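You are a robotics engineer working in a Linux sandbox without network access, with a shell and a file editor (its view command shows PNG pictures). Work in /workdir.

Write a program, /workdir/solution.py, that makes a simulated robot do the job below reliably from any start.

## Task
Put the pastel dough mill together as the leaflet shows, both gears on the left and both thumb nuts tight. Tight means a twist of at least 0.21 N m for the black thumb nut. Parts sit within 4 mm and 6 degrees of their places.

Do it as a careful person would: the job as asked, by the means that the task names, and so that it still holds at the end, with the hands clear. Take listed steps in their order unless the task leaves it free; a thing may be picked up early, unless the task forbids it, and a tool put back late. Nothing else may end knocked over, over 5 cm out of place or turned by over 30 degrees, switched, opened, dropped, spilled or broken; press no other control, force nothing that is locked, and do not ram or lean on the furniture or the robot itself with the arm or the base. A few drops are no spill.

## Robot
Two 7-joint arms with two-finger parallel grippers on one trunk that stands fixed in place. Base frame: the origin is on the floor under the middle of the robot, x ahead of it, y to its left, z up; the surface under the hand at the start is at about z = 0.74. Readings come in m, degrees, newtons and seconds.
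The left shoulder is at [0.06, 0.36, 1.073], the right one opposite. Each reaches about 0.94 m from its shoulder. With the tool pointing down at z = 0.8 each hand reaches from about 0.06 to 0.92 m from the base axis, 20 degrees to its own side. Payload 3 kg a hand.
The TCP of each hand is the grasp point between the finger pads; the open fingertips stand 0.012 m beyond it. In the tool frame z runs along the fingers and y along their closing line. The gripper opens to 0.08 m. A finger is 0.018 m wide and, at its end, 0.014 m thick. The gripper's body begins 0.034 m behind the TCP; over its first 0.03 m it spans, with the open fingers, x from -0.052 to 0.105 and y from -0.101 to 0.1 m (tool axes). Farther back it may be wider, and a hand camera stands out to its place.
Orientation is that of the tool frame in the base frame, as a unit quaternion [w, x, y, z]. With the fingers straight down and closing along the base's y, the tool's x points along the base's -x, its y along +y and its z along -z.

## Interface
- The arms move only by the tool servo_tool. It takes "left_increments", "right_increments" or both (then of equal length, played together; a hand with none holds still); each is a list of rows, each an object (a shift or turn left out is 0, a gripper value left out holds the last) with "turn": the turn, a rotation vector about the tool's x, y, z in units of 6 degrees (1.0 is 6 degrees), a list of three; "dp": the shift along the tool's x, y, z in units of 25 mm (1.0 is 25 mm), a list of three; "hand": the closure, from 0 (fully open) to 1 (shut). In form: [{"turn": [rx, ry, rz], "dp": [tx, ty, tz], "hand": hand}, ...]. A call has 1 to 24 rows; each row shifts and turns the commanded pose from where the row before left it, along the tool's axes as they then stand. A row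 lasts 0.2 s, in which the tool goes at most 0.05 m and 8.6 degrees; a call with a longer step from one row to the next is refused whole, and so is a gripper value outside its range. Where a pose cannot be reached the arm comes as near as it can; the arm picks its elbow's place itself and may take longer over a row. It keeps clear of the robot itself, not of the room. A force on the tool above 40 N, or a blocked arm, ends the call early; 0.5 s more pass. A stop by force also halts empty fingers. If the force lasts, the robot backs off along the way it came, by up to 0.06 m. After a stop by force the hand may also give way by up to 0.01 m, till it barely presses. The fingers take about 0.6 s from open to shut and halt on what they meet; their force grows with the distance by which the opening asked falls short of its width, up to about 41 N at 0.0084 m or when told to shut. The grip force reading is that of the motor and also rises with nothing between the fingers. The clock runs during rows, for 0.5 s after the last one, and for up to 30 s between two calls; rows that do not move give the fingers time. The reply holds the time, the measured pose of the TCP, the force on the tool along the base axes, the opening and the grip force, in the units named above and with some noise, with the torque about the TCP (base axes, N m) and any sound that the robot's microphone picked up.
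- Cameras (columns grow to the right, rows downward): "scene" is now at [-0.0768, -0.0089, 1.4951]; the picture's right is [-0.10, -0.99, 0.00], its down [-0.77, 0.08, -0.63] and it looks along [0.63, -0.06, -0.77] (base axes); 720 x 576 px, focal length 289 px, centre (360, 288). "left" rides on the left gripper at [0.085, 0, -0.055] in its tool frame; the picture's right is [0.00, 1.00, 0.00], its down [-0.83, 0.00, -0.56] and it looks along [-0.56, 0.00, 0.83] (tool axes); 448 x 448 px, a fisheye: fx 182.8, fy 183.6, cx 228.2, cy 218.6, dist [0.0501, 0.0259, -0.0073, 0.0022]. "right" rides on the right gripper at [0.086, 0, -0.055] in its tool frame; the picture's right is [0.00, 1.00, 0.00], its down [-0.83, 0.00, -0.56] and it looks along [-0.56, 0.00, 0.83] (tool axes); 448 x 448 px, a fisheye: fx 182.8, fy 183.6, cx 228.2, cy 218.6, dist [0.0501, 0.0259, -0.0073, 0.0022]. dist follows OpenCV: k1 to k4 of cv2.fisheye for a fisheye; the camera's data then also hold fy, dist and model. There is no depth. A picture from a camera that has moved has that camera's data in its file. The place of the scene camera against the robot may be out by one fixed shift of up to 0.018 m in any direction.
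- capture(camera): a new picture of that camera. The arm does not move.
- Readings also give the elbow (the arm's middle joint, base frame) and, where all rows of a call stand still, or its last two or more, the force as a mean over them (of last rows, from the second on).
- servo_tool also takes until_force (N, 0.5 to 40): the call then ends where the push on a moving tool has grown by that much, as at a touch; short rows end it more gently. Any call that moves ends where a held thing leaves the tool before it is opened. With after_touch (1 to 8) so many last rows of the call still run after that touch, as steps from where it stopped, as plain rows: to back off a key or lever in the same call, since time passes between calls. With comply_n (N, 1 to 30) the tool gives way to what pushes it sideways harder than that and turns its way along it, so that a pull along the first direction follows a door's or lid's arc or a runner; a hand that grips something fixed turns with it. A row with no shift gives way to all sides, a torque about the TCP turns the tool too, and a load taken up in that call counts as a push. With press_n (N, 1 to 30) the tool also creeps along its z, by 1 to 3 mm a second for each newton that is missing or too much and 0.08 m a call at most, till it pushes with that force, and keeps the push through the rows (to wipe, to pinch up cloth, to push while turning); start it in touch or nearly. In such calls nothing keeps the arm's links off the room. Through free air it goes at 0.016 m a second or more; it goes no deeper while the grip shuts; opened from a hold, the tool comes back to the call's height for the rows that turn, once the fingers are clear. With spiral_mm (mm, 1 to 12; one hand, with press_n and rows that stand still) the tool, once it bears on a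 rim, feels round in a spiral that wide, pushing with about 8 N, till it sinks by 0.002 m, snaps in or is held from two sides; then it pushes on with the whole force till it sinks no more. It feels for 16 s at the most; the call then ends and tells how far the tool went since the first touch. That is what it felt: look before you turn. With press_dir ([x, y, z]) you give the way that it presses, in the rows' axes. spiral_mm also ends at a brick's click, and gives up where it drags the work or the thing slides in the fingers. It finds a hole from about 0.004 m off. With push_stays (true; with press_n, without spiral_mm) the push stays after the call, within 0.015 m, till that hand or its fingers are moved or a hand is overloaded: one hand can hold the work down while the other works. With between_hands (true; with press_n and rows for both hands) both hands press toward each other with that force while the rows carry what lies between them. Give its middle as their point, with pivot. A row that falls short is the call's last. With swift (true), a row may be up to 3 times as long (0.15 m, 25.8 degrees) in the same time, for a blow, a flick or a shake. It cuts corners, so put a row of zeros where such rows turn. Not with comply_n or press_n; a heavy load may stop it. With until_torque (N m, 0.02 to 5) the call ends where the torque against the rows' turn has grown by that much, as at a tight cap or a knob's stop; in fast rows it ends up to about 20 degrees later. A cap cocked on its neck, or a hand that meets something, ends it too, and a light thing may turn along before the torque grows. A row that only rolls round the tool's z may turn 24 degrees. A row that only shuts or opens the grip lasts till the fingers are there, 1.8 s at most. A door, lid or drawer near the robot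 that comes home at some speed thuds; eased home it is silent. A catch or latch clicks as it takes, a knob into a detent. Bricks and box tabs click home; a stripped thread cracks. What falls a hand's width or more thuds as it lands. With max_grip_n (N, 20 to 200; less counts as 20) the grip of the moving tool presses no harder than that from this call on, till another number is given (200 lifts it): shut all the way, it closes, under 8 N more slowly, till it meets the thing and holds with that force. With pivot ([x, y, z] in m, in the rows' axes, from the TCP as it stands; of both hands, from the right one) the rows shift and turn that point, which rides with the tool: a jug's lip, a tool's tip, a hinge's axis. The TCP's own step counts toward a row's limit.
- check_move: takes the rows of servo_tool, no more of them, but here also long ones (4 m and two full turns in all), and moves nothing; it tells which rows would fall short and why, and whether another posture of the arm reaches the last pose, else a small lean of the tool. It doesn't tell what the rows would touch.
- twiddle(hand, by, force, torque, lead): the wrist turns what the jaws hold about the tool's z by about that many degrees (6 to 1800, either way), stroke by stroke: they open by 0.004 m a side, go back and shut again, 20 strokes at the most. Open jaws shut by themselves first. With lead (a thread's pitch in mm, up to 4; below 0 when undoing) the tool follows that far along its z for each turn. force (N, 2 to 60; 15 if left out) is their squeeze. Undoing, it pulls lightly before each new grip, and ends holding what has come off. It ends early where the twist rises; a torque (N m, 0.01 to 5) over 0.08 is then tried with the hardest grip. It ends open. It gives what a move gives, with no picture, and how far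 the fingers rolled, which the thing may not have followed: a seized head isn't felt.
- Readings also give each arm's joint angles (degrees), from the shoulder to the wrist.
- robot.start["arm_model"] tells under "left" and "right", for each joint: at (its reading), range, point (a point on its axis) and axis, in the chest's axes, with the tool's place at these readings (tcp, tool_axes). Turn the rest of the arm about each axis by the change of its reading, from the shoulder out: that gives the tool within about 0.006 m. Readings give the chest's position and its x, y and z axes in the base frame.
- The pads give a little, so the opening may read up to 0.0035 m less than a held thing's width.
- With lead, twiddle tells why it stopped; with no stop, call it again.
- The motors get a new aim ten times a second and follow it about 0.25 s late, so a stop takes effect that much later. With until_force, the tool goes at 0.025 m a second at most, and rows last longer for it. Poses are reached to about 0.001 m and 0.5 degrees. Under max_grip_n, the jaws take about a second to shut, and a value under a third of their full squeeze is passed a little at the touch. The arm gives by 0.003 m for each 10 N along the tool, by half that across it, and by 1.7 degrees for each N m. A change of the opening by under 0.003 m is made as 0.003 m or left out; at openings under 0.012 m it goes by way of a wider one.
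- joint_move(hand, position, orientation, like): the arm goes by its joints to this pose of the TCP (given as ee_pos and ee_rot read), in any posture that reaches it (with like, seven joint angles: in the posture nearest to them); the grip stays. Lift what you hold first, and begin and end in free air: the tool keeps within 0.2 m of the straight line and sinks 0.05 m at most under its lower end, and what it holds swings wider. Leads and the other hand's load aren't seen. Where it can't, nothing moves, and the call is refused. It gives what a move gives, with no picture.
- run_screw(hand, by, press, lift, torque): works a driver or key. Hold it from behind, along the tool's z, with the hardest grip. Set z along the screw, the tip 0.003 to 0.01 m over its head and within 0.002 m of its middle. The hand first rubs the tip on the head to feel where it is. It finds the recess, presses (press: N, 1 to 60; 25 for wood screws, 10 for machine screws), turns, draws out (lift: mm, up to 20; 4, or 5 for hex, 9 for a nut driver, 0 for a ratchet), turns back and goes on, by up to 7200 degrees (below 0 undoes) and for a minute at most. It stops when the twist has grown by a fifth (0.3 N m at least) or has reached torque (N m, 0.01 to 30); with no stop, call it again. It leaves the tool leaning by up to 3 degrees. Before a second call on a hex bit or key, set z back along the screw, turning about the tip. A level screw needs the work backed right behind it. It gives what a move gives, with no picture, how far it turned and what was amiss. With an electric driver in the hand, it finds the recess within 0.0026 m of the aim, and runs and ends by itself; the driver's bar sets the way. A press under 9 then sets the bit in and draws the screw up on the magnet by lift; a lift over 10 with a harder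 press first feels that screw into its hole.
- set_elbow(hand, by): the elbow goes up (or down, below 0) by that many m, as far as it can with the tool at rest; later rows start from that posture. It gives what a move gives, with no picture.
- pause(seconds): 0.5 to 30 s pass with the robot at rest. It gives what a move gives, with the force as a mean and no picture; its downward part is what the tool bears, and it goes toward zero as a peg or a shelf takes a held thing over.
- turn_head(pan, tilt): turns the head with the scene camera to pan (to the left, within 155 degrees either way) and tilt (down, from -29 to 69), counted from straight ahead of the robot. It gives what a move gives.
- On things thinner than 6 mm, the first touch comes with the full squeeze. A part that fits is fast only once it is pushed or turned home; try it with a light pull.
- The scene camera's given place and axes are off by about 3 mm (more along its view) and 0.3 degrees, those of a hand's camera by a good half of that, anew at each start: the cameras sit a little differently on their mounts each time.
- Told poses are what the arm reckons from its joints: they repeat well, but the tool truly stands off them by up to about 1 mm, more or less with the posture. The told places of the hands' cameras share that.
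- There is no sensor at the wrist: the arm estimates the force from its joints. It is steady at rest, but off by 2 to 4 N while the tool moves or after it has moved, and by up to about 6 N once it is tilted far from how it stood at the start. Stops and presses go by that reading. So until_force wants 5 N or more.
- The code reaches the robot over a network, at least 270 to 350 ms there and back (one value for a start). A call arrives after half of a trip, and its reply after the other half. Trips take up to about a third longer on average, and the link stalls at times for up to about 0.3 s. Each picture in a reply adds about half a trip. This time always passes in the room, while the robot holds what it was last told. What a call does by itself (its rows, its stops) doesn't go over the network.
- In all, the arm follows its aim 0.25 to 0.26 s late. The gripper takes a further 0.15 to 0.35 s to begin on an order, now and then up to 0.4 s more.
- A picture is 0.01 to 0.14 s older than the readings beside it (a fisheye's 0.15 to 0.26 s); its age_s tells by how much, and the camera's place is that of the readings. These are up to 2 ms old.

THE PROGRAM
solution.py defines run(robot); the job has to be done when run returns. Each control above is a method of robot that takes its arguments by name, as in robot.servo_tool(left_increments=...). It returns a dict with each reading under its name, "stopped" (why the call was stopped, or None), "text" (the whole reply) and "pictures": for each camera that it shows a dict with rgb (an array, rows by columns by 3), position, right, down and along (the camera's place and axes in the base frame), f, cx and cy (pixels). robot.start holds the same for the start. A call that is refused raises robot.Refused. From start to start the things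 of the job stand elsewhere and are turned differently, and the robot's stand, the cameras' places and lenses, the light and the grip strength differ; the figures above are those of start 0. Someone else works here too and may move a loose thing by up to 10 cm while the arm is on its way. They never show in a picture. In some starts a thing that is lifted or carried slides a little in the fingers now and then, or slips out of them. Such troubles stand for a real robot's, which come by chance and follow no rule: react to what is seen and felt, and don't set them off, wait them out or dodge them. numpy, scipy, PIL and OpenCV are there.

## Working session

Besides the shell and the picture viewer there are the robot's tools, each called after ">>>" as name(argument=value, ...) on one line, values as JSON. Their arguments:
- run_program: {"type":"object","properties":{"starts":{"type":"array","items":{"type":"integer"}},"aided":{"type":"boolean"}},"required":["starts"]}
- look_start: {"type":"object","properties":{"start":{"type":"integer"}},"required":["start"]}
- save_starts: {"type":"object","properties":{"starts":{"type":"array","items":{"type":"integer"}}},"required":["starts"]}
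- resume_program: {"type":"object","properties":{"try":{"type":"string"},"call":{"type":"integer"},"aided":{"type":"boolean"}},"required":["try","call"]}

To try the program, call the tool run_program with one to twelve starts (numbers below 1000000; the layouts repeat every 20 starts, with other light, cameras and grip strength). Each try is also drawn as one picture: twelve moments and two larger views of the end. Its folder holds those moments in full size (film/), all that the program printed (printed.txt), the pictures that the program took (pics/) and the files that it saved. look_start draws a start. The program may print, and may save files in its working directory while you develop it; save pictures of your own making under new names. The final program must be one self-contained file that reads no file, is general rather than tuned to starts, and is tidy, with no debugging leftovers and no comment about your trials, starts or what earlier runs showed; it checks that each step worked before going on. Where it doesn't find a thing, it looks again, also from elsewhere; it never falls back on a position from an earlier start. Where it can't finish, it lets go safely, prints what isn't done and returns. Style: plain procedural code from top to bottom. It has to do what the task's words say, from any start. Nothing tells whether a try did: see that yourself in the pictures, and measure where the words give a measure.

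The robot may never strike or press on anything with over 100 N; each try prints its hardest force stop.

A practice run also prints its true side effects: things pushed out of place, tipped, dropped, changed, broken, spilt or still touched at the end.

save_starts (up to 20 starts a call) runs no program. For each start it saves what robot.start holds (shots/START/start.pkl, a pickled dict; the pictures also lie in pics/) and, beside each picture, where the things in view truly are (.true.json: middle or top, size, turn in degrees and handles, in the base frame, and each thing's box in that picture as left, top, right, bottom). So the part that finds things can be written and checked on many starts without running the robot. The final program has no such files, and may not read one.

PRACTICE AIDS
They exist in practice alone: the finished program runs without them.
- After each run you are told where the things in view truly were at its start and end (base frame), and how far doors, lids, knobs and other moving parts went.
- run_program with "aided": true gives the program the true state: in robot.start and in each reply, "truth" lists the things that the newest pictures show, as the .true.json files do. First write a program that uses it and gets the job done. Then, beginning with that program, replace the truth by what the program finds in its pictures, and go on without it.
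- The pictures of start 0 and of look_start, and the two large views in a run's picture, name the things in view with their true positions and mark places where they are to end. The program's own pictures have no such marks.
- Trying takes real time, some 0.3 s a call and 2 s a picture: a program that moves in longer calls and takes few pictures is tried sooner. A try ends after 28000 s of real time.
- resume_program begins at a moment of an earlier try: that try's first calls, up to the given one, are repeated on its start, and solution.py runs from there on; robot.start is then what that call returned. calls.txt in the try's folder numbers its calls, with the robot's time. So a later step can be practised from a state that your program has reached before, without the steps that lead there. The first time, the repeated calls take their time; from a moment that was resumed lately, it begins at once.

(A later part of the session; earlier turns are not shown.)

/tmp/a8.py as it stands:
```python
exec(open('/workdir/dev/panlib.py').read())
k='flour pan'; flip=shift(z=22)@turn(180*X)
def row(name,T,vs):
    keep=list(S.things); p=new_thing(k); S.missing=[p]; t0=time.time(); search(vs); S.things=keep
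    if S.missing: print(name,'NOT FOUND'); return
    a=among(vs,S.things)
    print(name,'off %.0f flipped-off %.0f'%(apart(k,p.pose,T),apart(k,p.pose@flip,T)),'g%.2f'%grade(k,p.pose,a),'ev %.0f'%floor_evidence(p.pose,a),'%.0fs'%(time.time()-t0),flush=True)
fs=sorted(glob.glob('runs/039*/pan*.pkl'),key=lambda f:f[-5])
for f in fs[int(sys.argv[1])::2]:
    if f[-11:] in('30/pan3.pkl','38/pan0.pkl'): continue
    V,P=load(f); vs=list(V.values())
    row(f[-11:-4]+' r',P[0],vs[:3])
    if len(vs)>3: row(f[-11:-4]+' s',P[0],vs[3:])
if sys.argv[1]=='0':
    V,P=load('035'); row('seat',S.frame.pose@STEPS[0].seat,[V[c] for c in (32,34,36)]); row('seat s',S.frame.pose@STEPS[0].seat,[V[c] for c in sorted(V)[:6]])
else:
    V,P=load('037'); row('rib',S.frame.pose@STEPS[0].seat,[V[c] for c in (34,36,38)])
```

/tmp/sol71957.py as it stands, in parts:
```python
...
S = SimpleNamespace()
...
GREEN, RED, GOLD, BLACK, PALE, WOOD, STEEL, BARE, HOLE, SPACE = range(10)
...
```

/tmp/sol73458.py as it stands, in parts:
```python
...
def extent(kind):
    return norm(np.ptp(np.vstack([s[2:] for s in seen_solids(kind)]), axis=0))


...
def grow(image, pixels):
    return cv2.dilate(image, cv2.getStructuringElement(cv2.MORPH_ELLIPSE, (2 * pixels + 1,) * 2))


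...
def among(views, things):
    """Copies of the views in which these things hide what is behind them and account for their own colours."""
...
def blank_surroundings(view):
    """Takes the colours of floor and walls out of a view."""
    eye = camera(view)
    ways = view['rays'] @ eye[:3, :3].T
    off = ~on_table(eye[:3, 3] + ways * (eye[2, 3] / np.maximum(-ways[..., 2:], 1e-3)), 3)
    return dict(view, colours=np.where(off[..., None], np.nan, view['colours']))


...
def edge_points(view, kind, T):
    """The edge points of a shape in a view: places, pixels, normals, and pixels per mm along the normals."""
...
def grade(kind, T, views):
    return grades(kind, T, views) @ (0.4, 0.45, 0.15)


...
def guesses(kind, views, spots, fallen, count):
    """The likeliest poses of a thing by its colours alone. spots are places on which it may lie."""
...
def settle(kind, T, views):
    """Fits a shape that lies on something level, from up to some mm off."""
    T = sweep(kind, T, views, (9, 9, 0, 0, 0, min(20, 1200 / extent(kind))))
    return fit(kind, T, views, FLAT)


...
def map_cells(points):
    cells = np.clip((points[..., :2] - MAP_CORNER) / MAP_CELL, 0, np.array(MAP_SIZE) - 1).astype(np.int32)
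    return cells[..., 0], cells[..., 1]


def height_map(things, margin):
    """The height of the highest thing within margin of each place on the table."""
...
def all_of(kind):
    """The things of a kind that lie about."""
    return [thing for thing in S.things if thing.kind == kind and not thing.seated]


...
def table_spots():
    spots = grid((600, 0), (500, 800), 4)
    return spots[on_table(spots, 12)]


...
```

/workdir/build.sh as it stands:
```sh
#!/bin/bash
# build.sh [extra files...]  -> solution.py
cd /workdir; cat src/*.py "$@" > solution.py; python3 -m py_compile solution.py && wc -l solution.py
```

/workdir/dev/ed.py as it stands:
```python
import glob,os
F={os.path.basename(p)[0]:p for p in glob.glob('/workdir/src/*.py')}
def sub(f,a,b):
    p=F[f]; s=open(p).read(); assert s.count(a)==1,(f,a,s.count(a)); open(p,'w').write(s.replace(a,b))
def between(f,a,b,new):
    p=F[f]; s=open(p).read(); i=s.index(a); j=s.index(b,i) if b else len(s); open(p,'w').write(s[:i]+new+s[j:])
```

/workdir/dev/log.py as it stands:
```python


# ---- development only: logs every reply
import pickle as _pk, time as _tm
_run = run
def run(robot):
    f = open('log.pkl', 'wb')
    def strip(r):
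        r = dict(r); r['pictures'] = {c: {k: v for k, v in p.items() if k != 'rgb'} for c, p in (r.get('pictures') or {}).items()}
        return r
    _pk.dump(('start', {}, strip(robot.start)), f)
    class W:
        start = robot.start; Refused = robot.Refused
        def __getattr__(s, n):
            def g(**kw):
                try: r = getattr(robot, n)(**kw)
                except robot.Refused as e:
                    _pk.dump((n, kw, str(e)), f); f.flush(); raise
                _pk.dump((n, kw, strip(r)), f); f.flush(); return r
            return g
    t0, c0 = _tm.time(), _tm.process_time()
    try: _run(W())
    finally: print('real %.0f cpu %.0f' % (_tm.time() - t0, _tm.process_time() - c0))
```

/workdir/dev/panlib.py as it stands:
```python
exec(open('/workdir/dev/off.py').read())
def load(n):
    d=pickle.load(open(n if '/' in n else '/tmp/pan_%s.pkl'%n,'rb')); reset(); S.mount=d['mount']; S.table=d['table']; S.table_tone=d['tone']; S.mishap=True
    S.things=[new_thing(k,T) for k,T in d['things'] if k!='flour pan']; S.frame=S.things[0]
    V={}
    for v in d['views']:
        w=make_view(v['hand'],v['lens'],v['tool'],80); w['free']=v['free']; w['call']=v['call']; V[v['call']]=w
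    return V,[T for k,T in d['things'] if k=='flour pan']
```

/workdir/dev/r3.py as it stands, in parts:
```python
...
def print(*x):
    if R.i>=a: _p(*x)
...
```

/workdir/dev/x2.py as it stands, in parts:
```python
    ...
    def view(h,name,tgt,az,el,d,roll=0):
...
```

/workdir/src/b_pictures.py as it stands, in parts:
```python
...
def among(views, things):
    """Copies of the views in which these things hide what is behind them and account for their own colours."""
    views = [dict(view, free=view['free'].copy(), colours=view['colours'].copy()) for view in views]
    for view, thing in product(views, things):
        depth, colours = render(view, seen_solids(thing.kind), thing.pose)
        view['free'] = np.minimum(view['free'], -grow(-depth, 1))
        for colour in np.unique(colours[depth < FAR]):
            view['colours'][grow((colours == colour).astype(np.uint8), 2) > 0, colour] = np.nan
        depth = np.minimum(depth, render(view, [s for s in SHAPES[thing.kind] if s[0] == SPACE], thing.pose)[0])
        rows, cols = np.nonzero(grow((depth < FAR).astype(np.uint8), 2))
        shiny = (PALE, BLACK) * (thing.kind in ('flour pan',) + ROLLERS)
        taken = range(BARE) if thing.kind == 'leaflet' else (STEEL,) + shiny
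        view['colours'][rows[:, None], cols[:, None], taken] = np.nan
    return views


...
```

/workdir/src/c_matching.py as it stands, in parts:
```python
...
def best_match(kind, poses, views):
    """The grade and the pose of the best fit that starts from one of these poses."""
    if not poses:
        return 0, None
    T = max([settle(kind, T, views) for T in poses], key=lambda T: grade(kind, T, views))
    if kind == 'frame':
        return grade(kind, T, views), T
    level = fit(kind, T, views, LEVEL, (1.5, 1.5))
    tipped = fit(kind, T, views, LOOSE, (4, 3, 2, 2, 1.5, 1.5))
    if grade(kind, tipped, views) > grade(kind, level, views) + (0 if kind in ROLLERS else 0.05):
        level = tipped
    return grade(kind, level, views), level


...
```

```bash
cd /workdir && sed -n 1,60p dev/off.py && cat > /tmp/a10.py <<'EOF'
exec(open('/workdir/dev/panlib.py').read())
k='flour pan'
V,P=load('runs/039_start30/pan0.pkl'); vs=list(V.values())[:3]
views = among([blank_surroundings(view) for view in vs], S.things)
spots = table_spots()
spots = spots[height_map(all_of('leaflet'), 8)[map_cells(spots)] == 0]
tops = spots + height_map(S.things, 0)[map_cells(spots)][:, None] * Z
spots = np.vstack([spots, tops[tops[:, 2] > 0]])
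poses = [settle(k,T,views) for T in guesses(k, views, spots, True, 3)]
L=all_of('leaflet')[0]; print(np.round(L.pose,2))
rows=[]
for v in views:
    im=v['lens']['rgb'].copy()
    for kind,T,c in ((k,poses[3],(255,0,0)),(k,P[0],(0,255,0)),('leaflet',L.pose,(0,0,255))):
        for p in edge_points(v,kind,T)[1]: 
            if 0<=p[0]<447 and 0<=p[1]<447: im[int(p[1]+.5),int(p[0]+.5)]=c
    m=v['colours'][...,PALE]; m=np.where(np.isnan(m)[...,None],(60,0,60),m[...,None]*255).astype(np.uint8)
    rows.append(np.vstack([im,m]))
cv2.imwrite('/tmp/o.png',np.hstack(rows)[...,::-1])
EOF
python3 /tmp/a10.py
```

```text
import os
os.environ['OMP_NUM_THREADS']=os.environ['OPENBLAS_NUM_THREADS']='1'
"""offline helpers"""
import sys,pickle,json,glob,os,time
_src=''.join(open(f).read() for f in sorted(glob.glob('/workdir/src/[a-y]_*.py')))
_fn='/tmp/sol%d.py'%(len(_src)); open(_fn,'w').write(_src)
exec(compile(_src,_fn,'exec'))
np.set_printoptions(precision=2,suppress=True,linewidth=200)
def reset():
    S.rays={}; S.table_tone={}; S.mount={h:np.eye(4) for h in('left','right')}; S.things=[]; S.table=None; S.barred=[]; S.misses=[]; S.shut={}
reset()
def toolT(r,h):
    q=r[h+'_ee_rot']; T=shift(*(np.array(r[h+'_ee_pos'])*1000-TABLE)); T[:3,:3]=Rotation.from_quat([*q[1:],q[0]]).as_matrix(); return T
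def oldview(path,h):
    d=pickle.load(open(path,'rb')); return make_view(h,d['pic'],toolT(d['r'],h),d['r'][h+'_width']*1000)
def truepose(t):
    k=t['name']; c=np.array(t['centre'])*1000-TABLE; y=t['yaw']
    if k in('bottom bearing','spacer block','top bearing'): return k,shift(c[0],c[1],0)@turn((y+90)*Z)
    if k=='black thumb nut': return 'thumb nut',shift(c[0],c[1],0)
    if k=='top plate': return k,shift(c[0],c[1],14)@turn(y*Z)
    if k=='wooden rest': return 'plate rest',shift(c[0],c[1],0)@turn(y*Z)
    if k=='plain roller': return k,shift(*c)@turn(y*Z)@shift(6.5)
    if k=='hand wheel roller': return k,shift(*c)@turn(y*Z)@turn(-t['tilt']*Y)@shift(-17)
    if k=='leaflet': return k,shift(c[0],c[1],0)@turn(y*Z)@shift(0,-97,5)@turn(61*X)
    return k,shift(c[0],c[1],0)@turn(y*Z)
def tile(ims,nc,out):
    ims=list(ims)
    while len(ims)%nc: ims.append(ims[0]*0)
    cv2.imwrite(out,np.vstack([np.hstack(ims[i:i+nc]) for i in range(0,len(ims),nc)]))
def overlay(v,items,crop=None,size=448):
    im=np.clip(255*(v['lens']['rgb'][...,::-1]/220.)**0.8,0,255).astype(np.uint8)
    c,h=np.array([228.,218]),224
    if crop is not None:
        p,d=project(v,crop[0][None].astype(float)); c=p[0]; h=max(12,crop[1]*183/d[0])
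    s=size/2/h; A=np.array([[-s,0,size/2+s*c[0]],[0,-s,size/2+s*c[1]]])
    im=cv2.warpAffine(im,A,(size,size),flags=cv2.INTER_CUBIC)
    for k,T in items:
        for p in edge_points(v,k,T)[1]@A[:,:2].T+A[:,2]: cv2.circle(im,(int(p[0]*16),int(p[1]*16)),10,(255,0,0),-1,cv2.LINE_AA,4)
    return im
def cmap(v):
    pal=np.array([[0,200,0],[0,0,255],[0,220,255],[255,0,255],[255,255,255],[30,100,170]],np.float32)
    return np.clip(np.nan_to_num(v['colours'][...,:6])@pal*(v['free']>50)[...,None],0,255).astype(np.uint8)[::-1,::-1]
def desc(T): return f"{T[:3,3].round(1)} yaw {np.degrees(np.arctan2(T[1,0],T[0,0])):.1f} up {T[2,:3].round(2)}"
def readlog(d):
    L=[]; f=open(d+'/log.pkl','rb')
    while True:
        try: L.append(pickle.load(f))
        except Exception: return L
def withpics(d):
    """log entries with rgb filled in lazily: returns log and dict index->png path"""
    L=readlog(d); files=sorted(glob.glob(d+'/pics/*.png'),key=lambda p:int(os.path.basename(p).split('_')[0])); files=[p for p in files if not os.path.basename(p).startswith('000')]
    idx=[i for i,(n,kw,r) in enumerate(L) if i and not isinstance(r,str) and r.get('pictures')]
    if len(files)==len(idx)+2: return L,dict(zip(idx,files[2:]))
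    return L,dict(zip(idx,files))
def logviews(d,only=None):
    L,P=withpics(d); rd={}; out=[]; S.mount={h:inv(toolT(L[0][2],h))@told_pose(L[0][2]['pictures'][h]) for h in SIDE}
    for i,(n,kw,r) in enumerate(L):
        if isinstance(r,str): continue
        rd.update(r)
        if i in P and (only is None or not out or i in only):
[[  0.1    0.48  -0.87 652.64]
 [ -1.     0.05  -0.08 251.2 ]
 [  0.     0.87   0.48   5.  ]
 [  0.     0.     0.     1.  ]]
```

View /tmp/o.png

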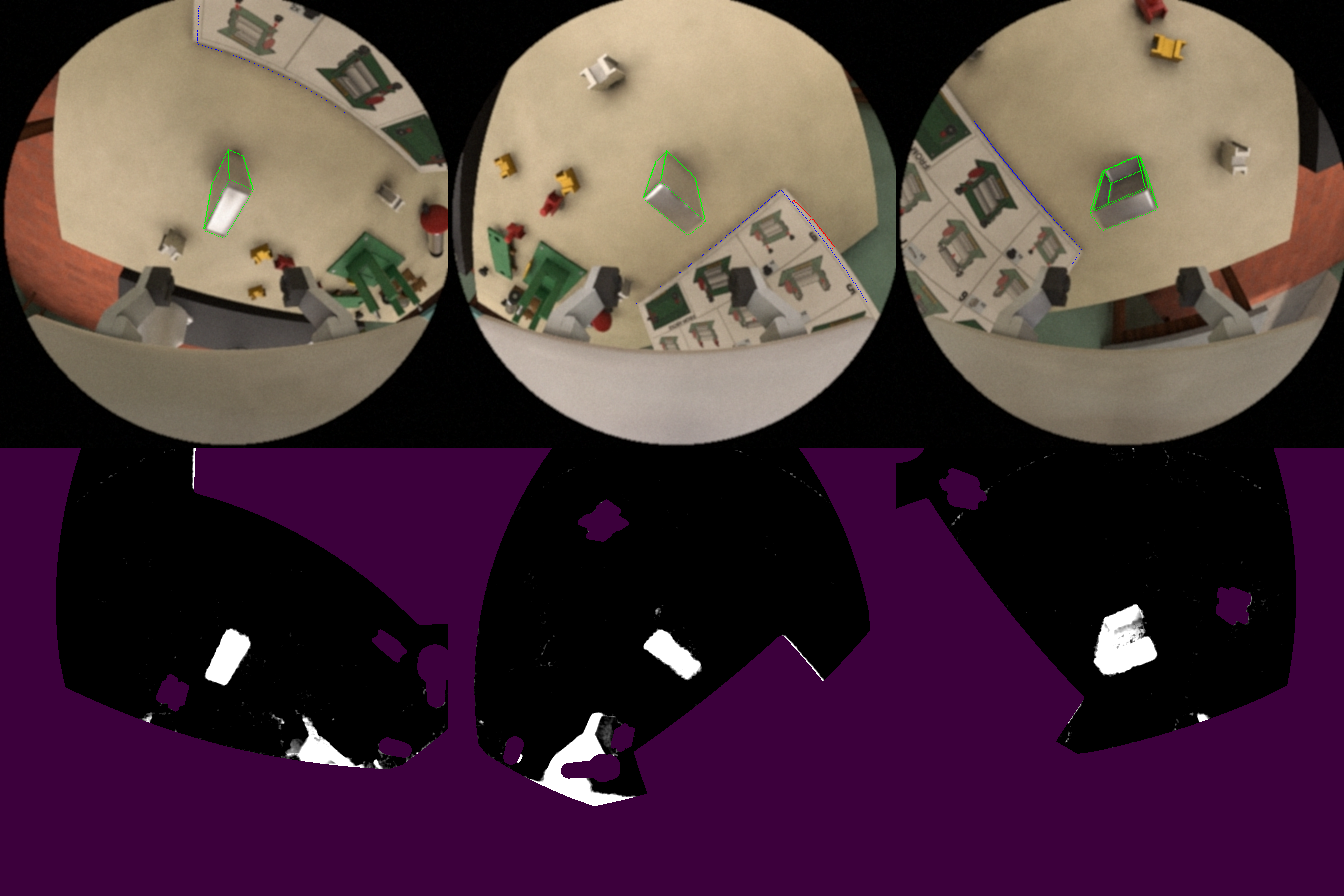

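```bash
cd /workdir && cat > /tmp/e1.py <<'EOF'
exec(open('/workdir/dev/ed.py').read())
sub('b',"""        view['free'] = np.minimum(view['free'], -grow(-depth, 1))
""","""        view['free'] = np.minimum(view['free'], -grow(-depth, 8 if thing.kind == 'leaflet' else 1))
""")
sub('c','''    """The grade and the pose of the best fit that starts from one of these poses."""
    if not poses:
        return 0, None
    T = max([settle(kind, T, views) for T in poses], key=lambda T: grade(kind, T, views))
''','''    """The grade and the pose of the best fit that starts from one of these poses. A slant has to be clearly better."""
    if not poses:
        return 0, None
    T = max([settle(kind, T, views) for T in poses],
            key=lambda T: grade(kind, T, views) - 0.05 * (extent(kind) > 100 and np.abs(T[2, :3]).max() < 0.995))
''')
EOF
python3 /tmp/e1.py && (python3 /tmp/a8.py 0 > /tmp/o0.txt 2>&1 & python3 /tmp/a8.py 1 > /tmp/o1.txt 2>&1; wait; cat /tmp/o0.txt /tmp/o1.txt)
```

```text
33/pan0 r off 1 flipped-off 57 g0.55 ev 10 7s
33/pan0 s off 1 flipped-off 58 g0.50 ev 0 9s
30/pan0 r off 2 flipped-off 58 g0.51 ev 5 7s
30/pan0 s off 2 flipped-off 58 g0.54 ev 13 8s
21/pan0 r off 2 flipped-off 57 g0.54 ev 9 7s
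21/pan0 s off 1 flipped-off 58 g0.55 ev 15 9s
33/pan1 r off 2 flipped-off 58 g0.54 ev 0 8s
33/pan1 s off 1 flipped-off 57 g0.62 ev 0 4s
30/pan1 r off 7 flipped-off 58 g0.60 ev 0 3s
30/pan1 s off 6 flipped-off 58 g0.67 ev 26 6s
33/pan2 r off 1 flipped-off 57 g0.74 ev 69 4s
30/pan2 r off 4 flipped-off 59 g0.70 ev 139 4s
36/pan2 r off 1 flipped-off 58 g0.69 ev 109 4s
23/pan3 r off 3 flipped-off 58 g0.49 ev -2 6s
38/pan3 r off 3 flipped-off 59 g0.54 ev 15 6s
23/pan4 r off 7 flipped-off 59 g0.68 ev 0 4s
23/pan4 s off 4 flipped-off 58 g0.71 ev 0 6s
36/pan4 r off 4 flipped-off 59 g0.63 ev 0 4s
36/pan4 s off 6 flipped-off 63 g0.70 ev 0 5s
seat off 1 flipped-off 57 g0.72 ev 43 4s
seat s off 3 flipped-off 58 g0.67 ev 51 6s
23/pan0 r off 2 flipped-off 57 g0.52 ev 7 7s
23/pan0 s NOT FOUND
36/pan0 r off 3 flipped-off 59 g0.48 ev 11 6s
36/pan0 s off 25 flipped-off 67 g0.63 ev 4 4s
23/pan1 r off 2 flipped-off 58 g0.61 ev 0 3s
23/pan1 s off 10 flipped-off 62 g0.67 ev 15 5s
36/pan1 r off 2 flipped-off 58 g0.64 ev 0 3s
36/pan1 s off 3 flipped-off 59 g0.72 ev 14 8s
23/pan2 r off 2 flipped-off 59 g0.75 ev 60 4s
38/pan2 r off 1 flipped-off 58 g0.68 ev 70 4s
33/pan3 r off 1 flipped-off 58 g0.53 ev 12 7s
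36/pan3 r off 2 flipped-off 57 g0.48 ev 6 7s
38/pan4 r off 5 flipped-off 60 g0.64 ev 0 4s
38/pan4 s off 3 flipped-off 60 g0.71 ev 0 5s
rib off 1 flipped-off 58 g0.67 ev 44 4s
```

```bash
cd /workdir && ./build.sh dev/log.py dev/h_drop2.py
```

```text
1654 solution.py
```

>>> run_program(starts=[20,22,25,26,27,28,31,34], aided=true)

```text
start 20: the program ran to its end; ended at 543 s after 192 calls; force stops 0; side effects: none; picture: runs/040_start20/film.png
truly, at the start (base frame, m): flour pan middle [0.372, 0.304, 0.751], turned -85.0 degrees; bottom bearing middle [0.49, 0.195, 0.751], turned 35.0 degrees; bottom bearing middle [0.546, 0.167, 0.751], turned 28.0 degrees; hand wheel roller middle [0.667, -0.099, 0.769], turned 97.0 degrees; spacer block middle [0.401, 0.182, 0.761], turned -156.0 degrees; spacer block middle [0.521, 0.374, 0.761], turned -116.0 degrees; plain roller middle [0.471, -0.294, 0.78], turned -78.0 degrees; top bearing middle [0.632, 0.18, 0.761], turned -107.0 degrees; top bearing middle [0.599, 0.286, 0.761], turned 8.0 degrees; top plate middle [0.429, -0.052, 0.758], turned -91.0 degrees; black thumb nut middle [0.391, -0.19, 0.752], turned -162.0 degrees; black thumb nut middle [0.369, -0.409, 0.752], turned -163.0 degrees; roller rest middle [0.512, -0.293, 0.761], turned -78.0 degrees; leaflet middle [0.797, 0.286, 0.873], turned -94.0 degrees; wooden rest middle [0.429, -0.052, 0.747], turned -91.0 degrees
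truly, at the end (base frame, m): flour pan middle [0.579, 0.521, 0.751], turned -60.0 degrees; bottom bearing middle [0.49, 0.195, 0.751], turned 35.0 degrees; bottom bearing middle [0.54, 0.26, 0.751], turned 0.0 degrees; hand wheel roller middle [0.667, -0.099, 0.769], turned 97.0 degrees; spacer block middle [0.397, 0.182, 0.761], turned -167.0 degrees; spacer block middle [0.521, 0.374, 0.761], turned -116.0 degrees; plain roller middle [0.599, -0.498, 0.76], turned -90.0 degrees; top bearing middle [0.632, 0.18, 0.761], turned -107.0 degrees; top bearing middle [0.599, 0.286, 0.761], turned 8.0 degrees; top plate middle [0.429, -0.052, 0.758], turned -91.0 degrees; black thumb nut middle [0.391, -0.19, 0.752], turned -162.0 degrees; black thumb nut middle [0.369, -0.409, 0.752], turned -163.0 degrees
135 drop tilt -111,271,160 up0.1,0.2,1.0
   flour -123,273,0 up0.0,0.0,1.0 move w56/56 ln8
   203 the hand has no room at the flour pan
   flour -121,273,-1 up0.0,0.1,1.0 move w56/56 ln8
   flour 22,570,0 up0.0,0.0,1.0 move w56/56 ln0
   275 the flour pan slipped out of the fingers
   flour -75,569,0 up-0.0,-0.0,1.0 move w56/56 ln0
   hand  111,-66,27 up0.1,-0.0,1.0 move w40/40 ln29
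   367 the fingers did not get the hand wheel r
   plain -85,-252,40 up-0.0,0.0,1.0 move w40/40 ln0
   botto -11,218,1 up0.0,0.0,1.0 move w21/21 ln0
   top p -129,-2,14 up-0.0,-0.0,1.0 move w58/58 ln0
   500 there is no free spot for the top plate
   500 there is no free spot for the top plate
   500 there is no free spot for the top plate
   500 there is no free spot for the top plate
   500 there is no free spot for the top plate
   500 there is no free spot for the top plate
   500 there is no free spot for the top plate
   500 there is no free spot for the top plate
   500 there is no free spot for the top plate
   500 there is no free spot for the top plate
   500 there is no free spot for the top plate
   500 there is no free spot for the top plate
   500 there is no free spot for the top plate
== flour pan False 500
   500 there is no free spot for the top plate
   500 there is no free spot for the top plate
Not done: flour pan
real 847 cpu 207

start 22: the program ran to its end; ended at 496 s after 185 calls; force stops 0; side effects: none; picture: runs/040_start22/film.png
truly, at the start (base frame, m): flour pan middle [0.514, 0.334, 0.751], turned 178.0 degrees; bottom bearing middle [0.379, 0.086, 0.751], turned -148.0 degrees; bottom bearing middle [0.516, 0.177, 0.751], turned 80.0 degrees; hand wheel roller middle [0.679, -0.29, 0.773], turned 173.0 degrees; spacer block middle [0.611, 0.125, 0.761], turned 120.0 degrees; spacer block middle [0.331, 0.302, 0.761], turned -86.0 degrees; plain roller middle [0.516, -0.236, 0.78], turned -111.0 degrees; top bearing middle [0.501, 0.251, 0.761], turned 100.0 degrees; top bearing middle [0.313, 0.239, 0.761], turned -15.0 degrees; top plate middle [0.382, -0.119, 0.758], turned -85.0 degrees; black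 thumb nut middle [0.395, -0.254, 0.752], turned 141.0 degrees; black thumb nut middle [0.307, -0.26, 0.752], turned 155.0 degrees; roller rest middle [0.551, -0.256, 0.761], turned -111.0 degrees
truly, at the end (base frame, m): flour pan middle [0.507, 0.0, 0.759], turned 90.0 degrees; bottom bearing middle [0.379, 0.086, 0.751], turned -148.0 degrees; bottom bearing middle [0.516, 0.177, 0.751], turned 80.0 degrees; hand wheel roller middle [0.679, -0.29, 0.773], turned 173.0 degrees; spacer block middle [0.611, 0.125, 0.761], turned 120.0 degrees; spacer block middle [0.331, 0.302, 0.761], turned -86.0 degrees; plain roller middle [0.516, -0.236, 0.78], turned -111.0 degrees; top bearing middle [0.518, 0.208, 0.751], turned -50.0 degrees; top bearing middle [0.313, 0.239, 0.761], turned -15.0 degrees; top plate middle [0.382, -0.119, 0.758], turned -85.0 degrees; black thumb nut middle [0.395, -0.254, 0.752], turned 141.0 degrees; black thumb nut middle [0.307, -0.26, 0.752], turned 155.0 degrees
   120 the fingers did not get the flour pan as
174 drop tilt -61,260,165 up0.2,-0.2,1.0
   flour -44,296,0 up-0.0,0.0,1.0 fit
233 drop over 1,1,120 up-0.0,-0.0,1.0
   flour 1,-3,11 up0.0,0.0,1.0 fit
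282 drop way 1,-4,105 up0.0,-0.0,1.0
   flour 2,-6,15 up-0.0,0.2,1.0 move w2/2 ln14
   flour 212,-80,0 up-0.0,-0.0,1.0 fit
405 drop over 0,-1,153 up0.0,-0.0,1.0
   flour 1,-1,9 up-0.0,0.0,1.0 fit
== flour pan True 488
The mill is together.
real 663 cpu 127

start 25: the program ran to its end; ended at 523 s after 205 calls; force stops 0; side effects: none; picture: runs/040_start25/film.png
truly, at the start (base frame, m): flour pan middle [0.5, 0.249, 0.751], turned 178.0 degrees; bottom bearing middle [0.399, 0.362, 0.751], turned 27.0 degrees; bottom bearing middle [0.526, 0.449, 0.751], turned 129.0 degrees; hand wheel roller middle [0.626, -0.039, 0.769], turned 41.0 degrees; spacer block middle [0.342, 0.372, 0.761], turned -20.0 degrees; spacer block middle [0.367, 0.184, 0.761], turned -80.0 degrees; plain roller middle [0.403, -0.244, 0.78], turned -83.0 degrees; top bearing middle [0.382, 0.236, 0.761], turned -131.0 degrees; top bearing middle [0.64, 0.285, 0.761], turned 27.0 degrees; top plate middle [0.367, 0.035, 0.758], turned -91.0 degrees; black thumb nut middle [0.291, -0.085, 0.752], turned 3.0 degrees; black thumb nut middle [0.31, -0.162, 0.752], turned -60.0 degrees; leaflet middle [0.824, 0.336, 0.873], turned -101.0 degrees; roller rest middle [0.444, -0.246, 0.761], turned -83.0 degrees; wooden rest middle [0.367, 0.035, 0.747], turned -91.0 degrees
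truly, at the end (base frame, m): flour pan middle [0.508, 0.049, 0.759], turned 89.0 degrees; bottom bearing middle [0.399, 0.362, 0.751], turned 27.0 degrees; bottom bearing middle [0.526, 0.449, 0.751], turned 129.0 degrees; hand wheel roller middle [0.626, -0.039, 0.769], turned 41.0 degrees; spacer block middle [0.342, 0.372, 0.761], turned -20.0 degrees; spacer block middle [0.367, 0.184, 0.761], turned -80.0 degrees; plain roller middle [0.403, -0.244, 0.78], turned -83.0 degrees; top bearing middle [0.382, 0.236, 0.761], turned -131.0 degrees; top bearing middle [0.64, 0.285, 0.761], turned 27.0 degrees; top plate middle [0.367, 0.035, 0.758], turned -91.0 degrees; black thumb nut middle [0.291, -0.085, 0.752], turned 3.0 degrees; black thumb nut middle [0.31, -0.162, 0.752], turned -60.0 degrees
126 drop way 4,140,156 up0.0,-0.0,1.0
   flour 0,166,1 up-0.0,-0.0,1.0 move w56/56 ln8
   flour 52,230,0 up-0.0,0.0,1.0 fit
239 drop over -1,1,123 up0.0,0.0,1.0
   flour -0,0,9 up-0.0,0.0,1.0 fit
   284 the flour pan slipped out of the fingers
   flour -2,3,9 up-0.0,0.0,1.0 fit
336 drop tilt 9,8,160 up-0.3,0.4,0.9
   flour 63,9,7 up-0.0,-0.2,1.0 fit
383 drop way 65,8,105 up0.0,-0.2,1.0
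   flour 99,13,1 up0.0,-0.0,1.0 move w56/56 ln24
   flour 52,230,0 up-0.0,0.0,1.0 fit
== flour pan True 515
The mill is together.
real 710 cpu 133

start 26: the program ran to its end; ended at 652 s after 280 calls; force stops 0; side effects: ps pan was dropped, not set down; picture: runs/040_start26/film.png
truly, at the start (base frame, m): flour pan middle [0.524, 0.367, 0.751], turned 61.0 degrees; bottom bearing middle [0.787, 0.058, 0.751], turned -36.0 degrees; bottom bearing middle [0.519, 0.27, 0.751], turned 133.0 degrees; hand wheel roller middle [0.682, -0.239, 0.78], turned -55.0 degrees; spacer block middle [0.605, 0.212, 0.761], turned 173.0 degrees; spacer block middle [0.448, 0.02, 0.761], turned -112.0 degrees; plain roller middle [0.602, -0.265, 0.78], turned -55.0 degrees; top bearing middle [0.649, 0.378, 0.761], turned -170.0 degrees; top bearing middle [0.636, 0.281, 0.761], turned -68.0 degrees; top plate middle [0.525, 0.05, 0.758], turned -90.0 degrees; black thumb nut middle [0.487, -0.193, 0.752], turned -178.0 degrees; black thumb nut middle [0.471, -0.299, 0.752], turned -115.0 degrees; roller rest middle [0.639, -0.248, 0.761], turned -55.0 degrees; wooden rest middle [0.525, 0.05, 0.747], turned -90.0 degrees
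truly, at the end (base frame, m): flour pan middle [0.659, 0.05, 0.759], turned -90.0 degrees; bottom bearing middle [0.787, 0.058, 0.751], turned -36.0 degrees; bottom bearing middle [0.519, 0.269, 0.751], turned 133.0 degrees; hand wheel roller middle [0.682, -0.239, 0.78], turned -55.0 degrees; spacer block middle [0.605, 0.212, 0.761], turned 173.0 degrees; spacer block middle [0.448, 0.02, 0.761], turned -112.0 degrees; plain roller middle [0.602, -0.265, 0.78], turned -55.0 degrees; top bearing middle [0.649, 0.378, 0.761], turned -170.0 degrees; top bearing middle [0.636, 0.281, 0.761], turned -68.0 degrees; top plate middle [0.525, 0.05, 0.758], turned -90.0 degrees; black thumb nut middle [0.487, -0.193, 0.752], turned -178.0 degrees; black thumb nut middle [0.471, -0.299, 0.752], turned -115.0 degrees
124 drop way -74,241,71 up-0.0,0.0,1.0
   flour -88,264,10 up-0.2,0.0,1.0 fit
177 drop way -0,6,173 up0.0,-0.0,1.0
   flour 131,-81,0 up0.0,0.0,1.0 move w56/56 ln16
   flour 162,-210,0 up-0.0,0.0,1.0 fit
297 drop over -1,0,142 up0.0,0.0,1.0
   flour -1,0,9 up-0.0,0.0,1.0 fit
361 drop tilt 4,3,159 up-0.2,0.2,1.0
   flour 0,5,8 up-0.0,0.0,1.0 move w56/59 ln8
   flour -78,470,1 up-0.0,0.0,1.0 fit
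   562 the flour pan does not go into its seat
   flour -78,470,1 up-0.0,0.0,1.0 fit
== flour pan True 644
The mill is together.
real 879 cpu 134

start 27: the program ran to its end; ended at 738 s after 267 calls; force stops 0; side effects: ps pan was dropped, not set down; picture: runs/040_start27/film.png
truly, at the start (base frame, m): flour pan middle [0.574, 0.37, 0.751], turned 100.0 degrees; bottom bearing middle [0.557, 0.214, 0.751], turned 99.0 degrees; bottom bearing middle [0.511, 0.265, 0.751], turned -175.0 degrees; hand wheel roller middle [0.646, -0.269, 0.78], turned -106.0 degrees; spacer block middle [0.485, 0.367, 0.761], turned 150.0 degrees; spacer block middle [0.626, 0.211, 0.761], turned -103.0 degrees; plain roller middle [0.576, -0.225, 0.78], turned -106.0 degrees; top bearing middle [0.365, 0.237, 0.761], turned 103.0 degrees; top bearing middle [0.422, 0.219, 0.761], turned -140.0 degrees; top plate middle [0.424, 0.086, 0.758], turned -85.0 degrees; black thumb nut middle [0.47, -0.094, 0.752], turned 169.0 degrees; black thumb nut middle [0.432, -0.211, 0.752], turned -148.0 degrees; roller rest middle [0.613, -0.242, 0.761], turned -106.0 degrees; leaflet middle [0.809, 0.326, 0.873], turned -90.0 degrees; wooden rest middle [0.424, 0.086, 0.747], turned -85.0 degrees
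truly, at the end (base frame, m): flour pan middle [0.558, 0.049, 0.759], turned 89.0 degrees; bottom bearing middle [0.553, 0.23, 0.751], turned 109.0 degrees; bottom bearing middle [0.511, 0.265, 0.751], turned -175.0 degrees; hand wheel roller middle [0.646, -0.269, 0.78], turned -106.0 degrees; spacer block middle [0.485, 0.367, 0.761], turned 150.0 degrees; spacer block middle [0.622, 0.257, 0.751], turned 149.0 degrees; plain roller middle [0.576, -0.225, 0.78], turned -106.0 degrees; top bearing middle [0.365, 0.237, 0.761], turned 103.0 degrees; top bearing middle [0.422, 0.219, 0.761], turned -140.0 degrees; top plate middle [0.424, 0.086, 0.758], turned -85.0 degrees; black thumb nut middle [0.47, -0.094, 0.752], turned 169.0 degrees; black thumb nut middle [0.432, -0.211, 0.752], turned -148.0 degrees
124 drop tilt 23,236,160 up-0.2,-0.4,0.9
   flour 15,240,1 up-0.0,0.0,1.0 fit
174 drop way 19,94,172 up0.0,0.0,1.0
   flour 51,153,28 up0.0,-1.0,0.0 move w22/22 ln16
   346 not everything lies where it was seen
   flour 51,153,28 up0.0,-1.0,0.0 move w22/22 ln15
   flour 22,451,0 up-0.0,0.0,1.0 fit
526 drop over 1,-1,142 up-0.0,0.0,1.0
   flour 0,-2,8 up0.0,-0.0,1.0 fit
572 drop way 0,-2,109 up0.0,-0.0,1.0
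   flour -10,8,15 up0.0,0.2,1.0 move w56/56 ln14
   617 the hand has no room at the flour pan
   flour -13,8,15 up0.0,0.2,1.0 move w2/2 ln16
   flour 22,451,0 up-0.0,0.0,1.0 fit
== flour pan True 731
The mill is together.
real 913 cpu 182

start 28: the program ran to its end; ended at 1112 s after 473 calls; force stops 0; side effects: ps pan was dropped, not set down; picture: runs/040_start28/film.png
truly, at the start (base frame, m): flour pan middle [0.736, 0.403, 0.751], turned -37.0 degrees; bottom bearing middle [0.616, 0.481, 0.751], turned 93.0 degrees; bottom bearing middle [0.738, -0.03, 0.751], turned 34.0 degrees; hand wheel roller middle [0.712, -0.195, 0.78], turned -83.0 degrees; spacer block middle [0.411, 0.235, 0.761], turned 51.0 degrees; spacer block middle [0.59, 0.225, 0.761], turned -147.0 degrees; plain roller middle [0.629, -0.182, 0.78], turned -83.0 degrees; top bearing middle [0.66, 0.228, 0.761], turned -53.0 degrees; top bearing middle [0.427, 0.334, 0.761], turned -80.0 degrees; top plate middle [0.439, 0.024, 0.758], turned -80.0 degrees; black thumb nut middle [0.511, -0.149, 0.752], turned 81.0 degrees; black thumb nut middle [0.458, -0.239, 0.752], turned 72.0 degrees; roller rest middle [0.67, -0.184, 0.761], turned -83.0 degrees; wooden rest middle [0.439, 0.024, 0.747], turned -80.0 degrees
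truly, at the end (base frame, m): flour pan middle [0.608, 0.05, 0.759], turned -91.0 degrees; bottom bearing middle [0.616, 0.481, 0.751], turned 93.0 degrees; bottom bearing middle [0.54, -0.18, 0.751], turned 119.0 degrees; hand wheel roller middle [0.761, -0.415, 0.769], turned -90.0 degrees; spacer block middle [0.411, 0.235, 0.761], turned 51.0 degrees; spacer block middle [0.62, 0.321, 0.761], turned -180.0 degrees; plain roller middle [0.6, -0.419, 0.76], turned -90.0 degrees; top bearing middle [0.701, 0.341, 0.761], turned -179.0 degrees; top bearing middle [0.427, 0.334, 0.761], turned -80.0 degrees; top plate middle [0.519, 0.381, 0.744], turned -90.0 degrees; black thumb nut middle [0.441, -0.12, 0.752], turned 97.0 degrees; black thumb nut middle [0.458, -0.239, 0.752], turned 72.0 degrees
130 drop over -1,-0,132 up0.0,0.0,1.0
   flour -5,-2,11 up-0.0,-0.0,1.0 fit
178 drop way -4,-1,138 up-0.0,-0.0,1.0
   flour -8,3,15 up0.0,0.2,1.0 move w2/2 ln14
   234 the hand has no room at the flour pan
   flour -10,1,16 up0.0,0.2,1.0 move w2/5 ln7
   265 the fingers did not get the flour pan as
   flour -11,4,15 up0.0,0.2,1.0 move w56/56 ln16
   flour 12,290,0 up-0.0,0.0,1.0 fit
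364 drop over -0,-1,162 up-0.0,0.0,1.0
   flour -1,0,9 up-0.0,0.0,1.0 fit
413 drop tilt -3,-7,167 up0.3,-0.2,0.9
   flour -13,-3,15 up0.0,-0.1,1.0 move w2/2 ln5
   471 the flour pan slipped out of the fingers
   hand  102,-229,40 up-0.0,0.0,1.0 move w40/40 ln0
   519 not everything lies where it was seen
   plain 24,-239,40 up-0.0,0.0,1.0 move w40/40 ln0
   top b 51,177,2 up0.0,-0.0,1.0 move w21/21 ln0
   space -19,175,1 up-0.0,-0.0,1.0 move w21/21 ln0
   thumb -96,-198,0 up-0.0,-0.0,1.0 move w31/31 ln0
   top p -168,-26,15 up0.0,0.0,1.0 move w58/58 ln8
   botto 131,-78,1 up0.0,0.0,1.0 move w36/36 ln16
   hand  103,-228,40 up0.0,0.0,1.0 move w40/40 ln0
   top p -68,250,0 up-0.0,0.0,1.0 move w58/58 ln0
   flour -5,8,15 up0.0,0.2,1.0 move w2/2 ln14
   893 the hand has no room at the flour pan
   flour -12,8,15 up-0.0,-0.1,1.0 fit
   1024 the flour pan does not go into its seat
   flour 111,551,0 up0.0,0.0,1.0 fit
== flour pan True 1105
The mill is together.
real 1331 cpu 251

start 31: the program ran to its end; ended at 580 s after 256 calls; force stops 0; side effects: none; picture: runs/040_start31/film.png
truly, at the start (base frame, m): flour pan middle [0.656, 0.33, 0.751], turned -144.0 degrees; bottom bearing middle [0.454, 0.088, 0.751], turned -116.0 degrees; bottom bearing middle [0.61, 0.184, 0.751], turned 80.0 degrees; hand wheel roller middle [0.778, -0.106, 0.769], turned -173.0 degrees; spacer block middle [0.711, 0.231, 0.761], turned 167.0 degrees; spacer block middle [0.456, 0.276, 0.761], turned -81.0 degrees; plain roller middle [0.577, -0.29, 0.78], turned -97.0 degrees; top bearing middle [0.481, 0.354, 0.761], turned -59.0 degrees; top bearing middle [0.528, 0.176, 0.761], turned 155.0 degrees; top plate middle [0.482, -0.071, 0.758], turned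 -92.0 degrees; black thumb nut middle [0.463, -0.23, 0.752], turned 90.0 degrees; black thumb nut middle [0.471, -0.381, 0.752], turned 27.0 degrees; roller rest middle [0.616, -0.301, 0.761], turned -97.0 degrees; wooden rest middle [0.482, -0.071, 0.747], turned -92.0 degrees; leaflet middle [0.905, 0.277, 0.873], turned -99.0 degrees
truly, at the end (base frame, m): flour pan middle [0.607, 0.0, 0.759], turned -90.0 degrees; bottom bearing middle [0.454, 0.088, 0.751], turned -116.0 degrees; bottom bearing middle [0.61, 0.184, 0.751], turned 80.0 degrees; hand wheel roller middle [0.778, -0.106, 0.769], turned -173.0 degrees; spacer block middle [0.736, 0.17, 0.761], turned 136.0 degrees; spacer block middle [0.456, 0.276, 0.761], turned -81.0 degrees; plain roller middle [0.577, -0.29, 0.78], turned -97.0 degrees; top bearing middle [0.481, 0.354, 0.761], turned -59.0 degrees; top bearing middle [0.528, 0.176, 0.761], turned 155.0 degrees; top plate middle [0.482, -0.071, 0.758], turned -92.0 degrees; black thumb nut middle [0.463, -0.23, 0.752], turned 90.0 degrees; black thumb nut middle [0.471, -0.381, 0.752], turned 27.0 degrees
125 drop tilt 60,249,168 up0.2,0.5,0.8
   flour 102,284,1 up-0.0,-0.0,1.0 fit
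178 drop way 27,45,170 up0.0,-0.0,1.0
   flour 142,26,0 up0.0,0.0,1.0 move w56/56 ln8
   flour 192,-319,-0 up-0.0,-0.0,1.0 fit
295 drop way 151,-209,64 up-0.0,-0.0,1.0
   flour 157,-226,0 up-0.0,-0.0,1.0 fit
339 drop way 144,-197,89 up-0.0,0.0,1.0
   flour 152,-219,1 up-0.0,-0.0,1.0 fit
   490 the flour pan does not go into its seat
   flour -7,-520,-0 up-0.0,-0.0,1.0 fit
== flour pan True 572
The mill is together.
real 803 cpu 121

start 34: the program ran to its end; ended at 504 s after 191 calls; force stops 0; side effects: none; picture: runs/040_start34/film.png
truly, at the start (base frame, m): flour pan middle [0.61, -0.112, 0.751], turned -175.0 degrees; bottom bearing middle [0.391, 0.323, 0.751], turned -105.0 degrees; bottom bearing middle [0.403, 0.215, 0.751], turned -77.0 degrees; hand wheel roller middle [0.597, -0.298, 0.769], turned -106.0 degrees; spacer block middle [0.485, 0.251, 0.761], turned 8.0 degrees; spacer block middle [0.382, 0.104, 0.761], turned -87.0 degrees; plain roller middle [0.388, -0.278, 0.78], turned -78.0 degrees; top bearing middle [0.457, 0.3, 0.761], turned 75.0 degrees; top bearing middle [0.563, 0.317, 0.761], turned 136.0 degrees; top plate middle [0.301, -0.029, 0.758], turned -76.0 degrees; black thumb nut middle [0.296, -0.268, 0.752], turned -163.0 degrees; black thumb nut middle [0.266, -0.344, 0.752], turned -151.0 degrees; roller rest middle [0.429, -0.276, 0.761], turned -78.0 degrees; leaflet middle [0.712, 0.261, 0.873], turned -89.0 degrees; wooden rest middle [0.301, -0.029, 0.747], turned -76.0 degrees
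truly, at the end (base frame, m): flour pan middle [0.458, -0.05, 0.759], turned 90.0 degrees; bottom bearing middle [0.391, 0.323, 0.751], turned -105.0 degrees; bottom bearing middle [0.403, 0.215, 0.751], turned -77.0 degrees; hand wheel roller middle [0.597, -0.298, 0.769], turned -106.0 degrees; spacer block middle [0.485, 0.251, 0.761], turned 8.0 degrees; spacer block middle [0.382, 0.104, 0.761], turned -87.0 degrees; plain roller middle [0.388, -0.278, 0.78], turned -78.0 degrees; top bearing middle [0.457, 0.3, 0.761], turned 75.0 degrees; top bearing middle [0.563, 0.317, 0.761], turned 136.0 degrees; top plate middle [0.301, -0.029, 0.758], turned -76.0 degrees; black thumb nut middle [0.296, -0.268, 0.752], turned -163.0 degrees; black thumb nut middle [0.266, -0.344, 0.752], turned -151.0 degrees
131 drop over -0,1,123 up0.0,0.0,1.0
   flour 9,-2,15 up0.0,0.2,1.0 move w2/2 ln14
   flour 162,-30,0 up0.0,0.0,1.0 fit
257 drop tilt 150,-16,167 up-0.4,0.3,0.9
   flour 131,-0,1 up0.0,0.0,1.0 fit
314 drop over -0,1,122 up0.0,0.0,1.0
   flour -1,0,9 up0.0,-0.0,1.0 fit
366 drop over -0,-1,141 up-0.0,-0.0,1.0
   flour -0,-0,9 up-0.0,0.0,1.0 fit
   416 the flour pan slipped out of the fingers
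   flour -1,1,9 up0.0,0.0,1.0 fit
== flour pan True 496
The mill is together.
real 687 cpu 117
```

```bash
cd /workdir; ls runs/040_start26; cat dev/cl.py; python3 dev/cl.py runs/040_start26 440 500 | cut -c1-170 | head -50
```

```text
calls.txt
film
film.png
log.pkl
pics
printed.txt
solution.py
"""short list of calls: dev/cl.py dir t0 t1"""
exec(open('/workdir/dev/off.py').read())
L=readlog(sys.argv[1]); a,b=float(sys.argv[2]),float(sys.argv[3]); rd={}
for i,(n,kw,r) in enumerate(L):
    if isinstance(r,str): continue
    rd.update(r)
    if a<=rd['clock']<b and n!='check_move':
        h=kw.get('camera') or kw.get('hand') or next((k.split('_')[0] for k in kw if k.endswith('increments')),'left')
        T=toolT(rd,h); rows=kw.get(h+'_increments',[])
        print(i,n[:3],h[0],len(rows),'g' if 'until_force' in kw else '','%.0f'%rd.get('clock'),T[:3,3].round(),'ln%.0f'%angle(-Z,T[:3,2]),'w%.1f'%(rd[h+'_width']*1000),'F%.0f'%norm(np.array(rd[h+'_wrist_force'])),(r.get('stopped') or '')[20:75] if n!='capture' else '',r.get('heard') or '')
161 ser l 6 g 443 [570. 533.  71.] ln0 w75.5 F2  
162 ser l 8 g 445 [570. 533.  32.] ln0 w75.5 F2  
163 ser l 3 g 446 [570. 534.  25.] ln0 w75.5 F3  
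164 ser l 3 g 448 [571. 533.  20.] ln0 w75.5 F1  
165 ser l 1  450 [571. 533.  20.] ln0 w55.5 F1  
166 cap l 0  450 [571. 533.  20.] ln0 w55.5 F1  
167 ser l 24  456 [670. 158. 192.] ln0 w55.5 F1  
168 ser l 8  459 [656.  63. 192.] ln0 w55.5 F1  
169 cap l 0  459 [656.  63. 192.] ln0 w55.5 F1  
170 ser l 1 g 460 [658.  64. 191.] ln1 w55.5 F1  
171 ser l 24 g 466 [658.  64.  76.] ln1 w55.5 F1  
172 ser l 8 g 469 [658.  64.  38.] ln1 w55.5 F1  
173 cap l 0  469 [658.  64.  38.] ln1 w55.5 F1  
174 ser l 2 g 471 [658.  64.  33.] ln0 w55.5 F2  
175 ser l 2 g 472 [657.  63.  28.] ln1 w55.5 F2  
176 ser l 4 g 474 [658.  63.  28.] ln0 w55.5 F7  
177 ser l 2  475 [658.  63.  34.] ln0 w55.5 F3  
178 cap l 0  475 [658.  63.  34.] ln0 w55.5 F3  
179 ser l 1 g 477 [658.  63.  33.] ln0 w55.5 F2  
180 ser l 2 g 478 [658.  64.  28.] ln0 w55.5 F1  
181 ser l 4 g 480 [658.  63.  28.] ln0 w55.5 F2 ft hand): the force on the tool changed by as much as w 
182 ser l 2  481 [657.  64.  36.] ln0 w55.5 F2  
183 cap l 0  481 [657.  64.  36.] ln0 w55.5 F2  
184 ser l 1 g 483 [658.  61.  32.] ln0 w55.5 F1  
185 ser l 2 g 484 [658.  62.  32.] ln0 w55.5 F6  
186 ser l 8 g 487 [658.  62.  30.] ln1 w55.5 F1 ft hand): the force on the tool changed by as much as w 
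187 ser l 2  488 [658.  63.  36.] ln1 w55.5 F2  
188 cap l 0  488 [658.  63.  36.] ln1 w55.5 F2  
189 ser l 1 g 490 [658.  65.  35.] ln0 w55.5 F2  
190 ser l 1 g 491 [658.  64.  32.] ln0 w55.5 F1  
191 ser l 10 g 494 [658.  64.  29.] ln1 w55.5 F2 eft hand): the force on the tool changed by as much as  
192 ser l 2  495 [658.  65.  39.] ln1 w55.5 F2  
193 cap l 0  495 [658.  65.  39.] ln1 w55.5 F2  
194 ser l 1 g 497 [659.  64.  35.] ln1 w55.5 F1  
195 ser l 2 g 498 [659.  62.  32.] ln1 w55.5 F2  
```

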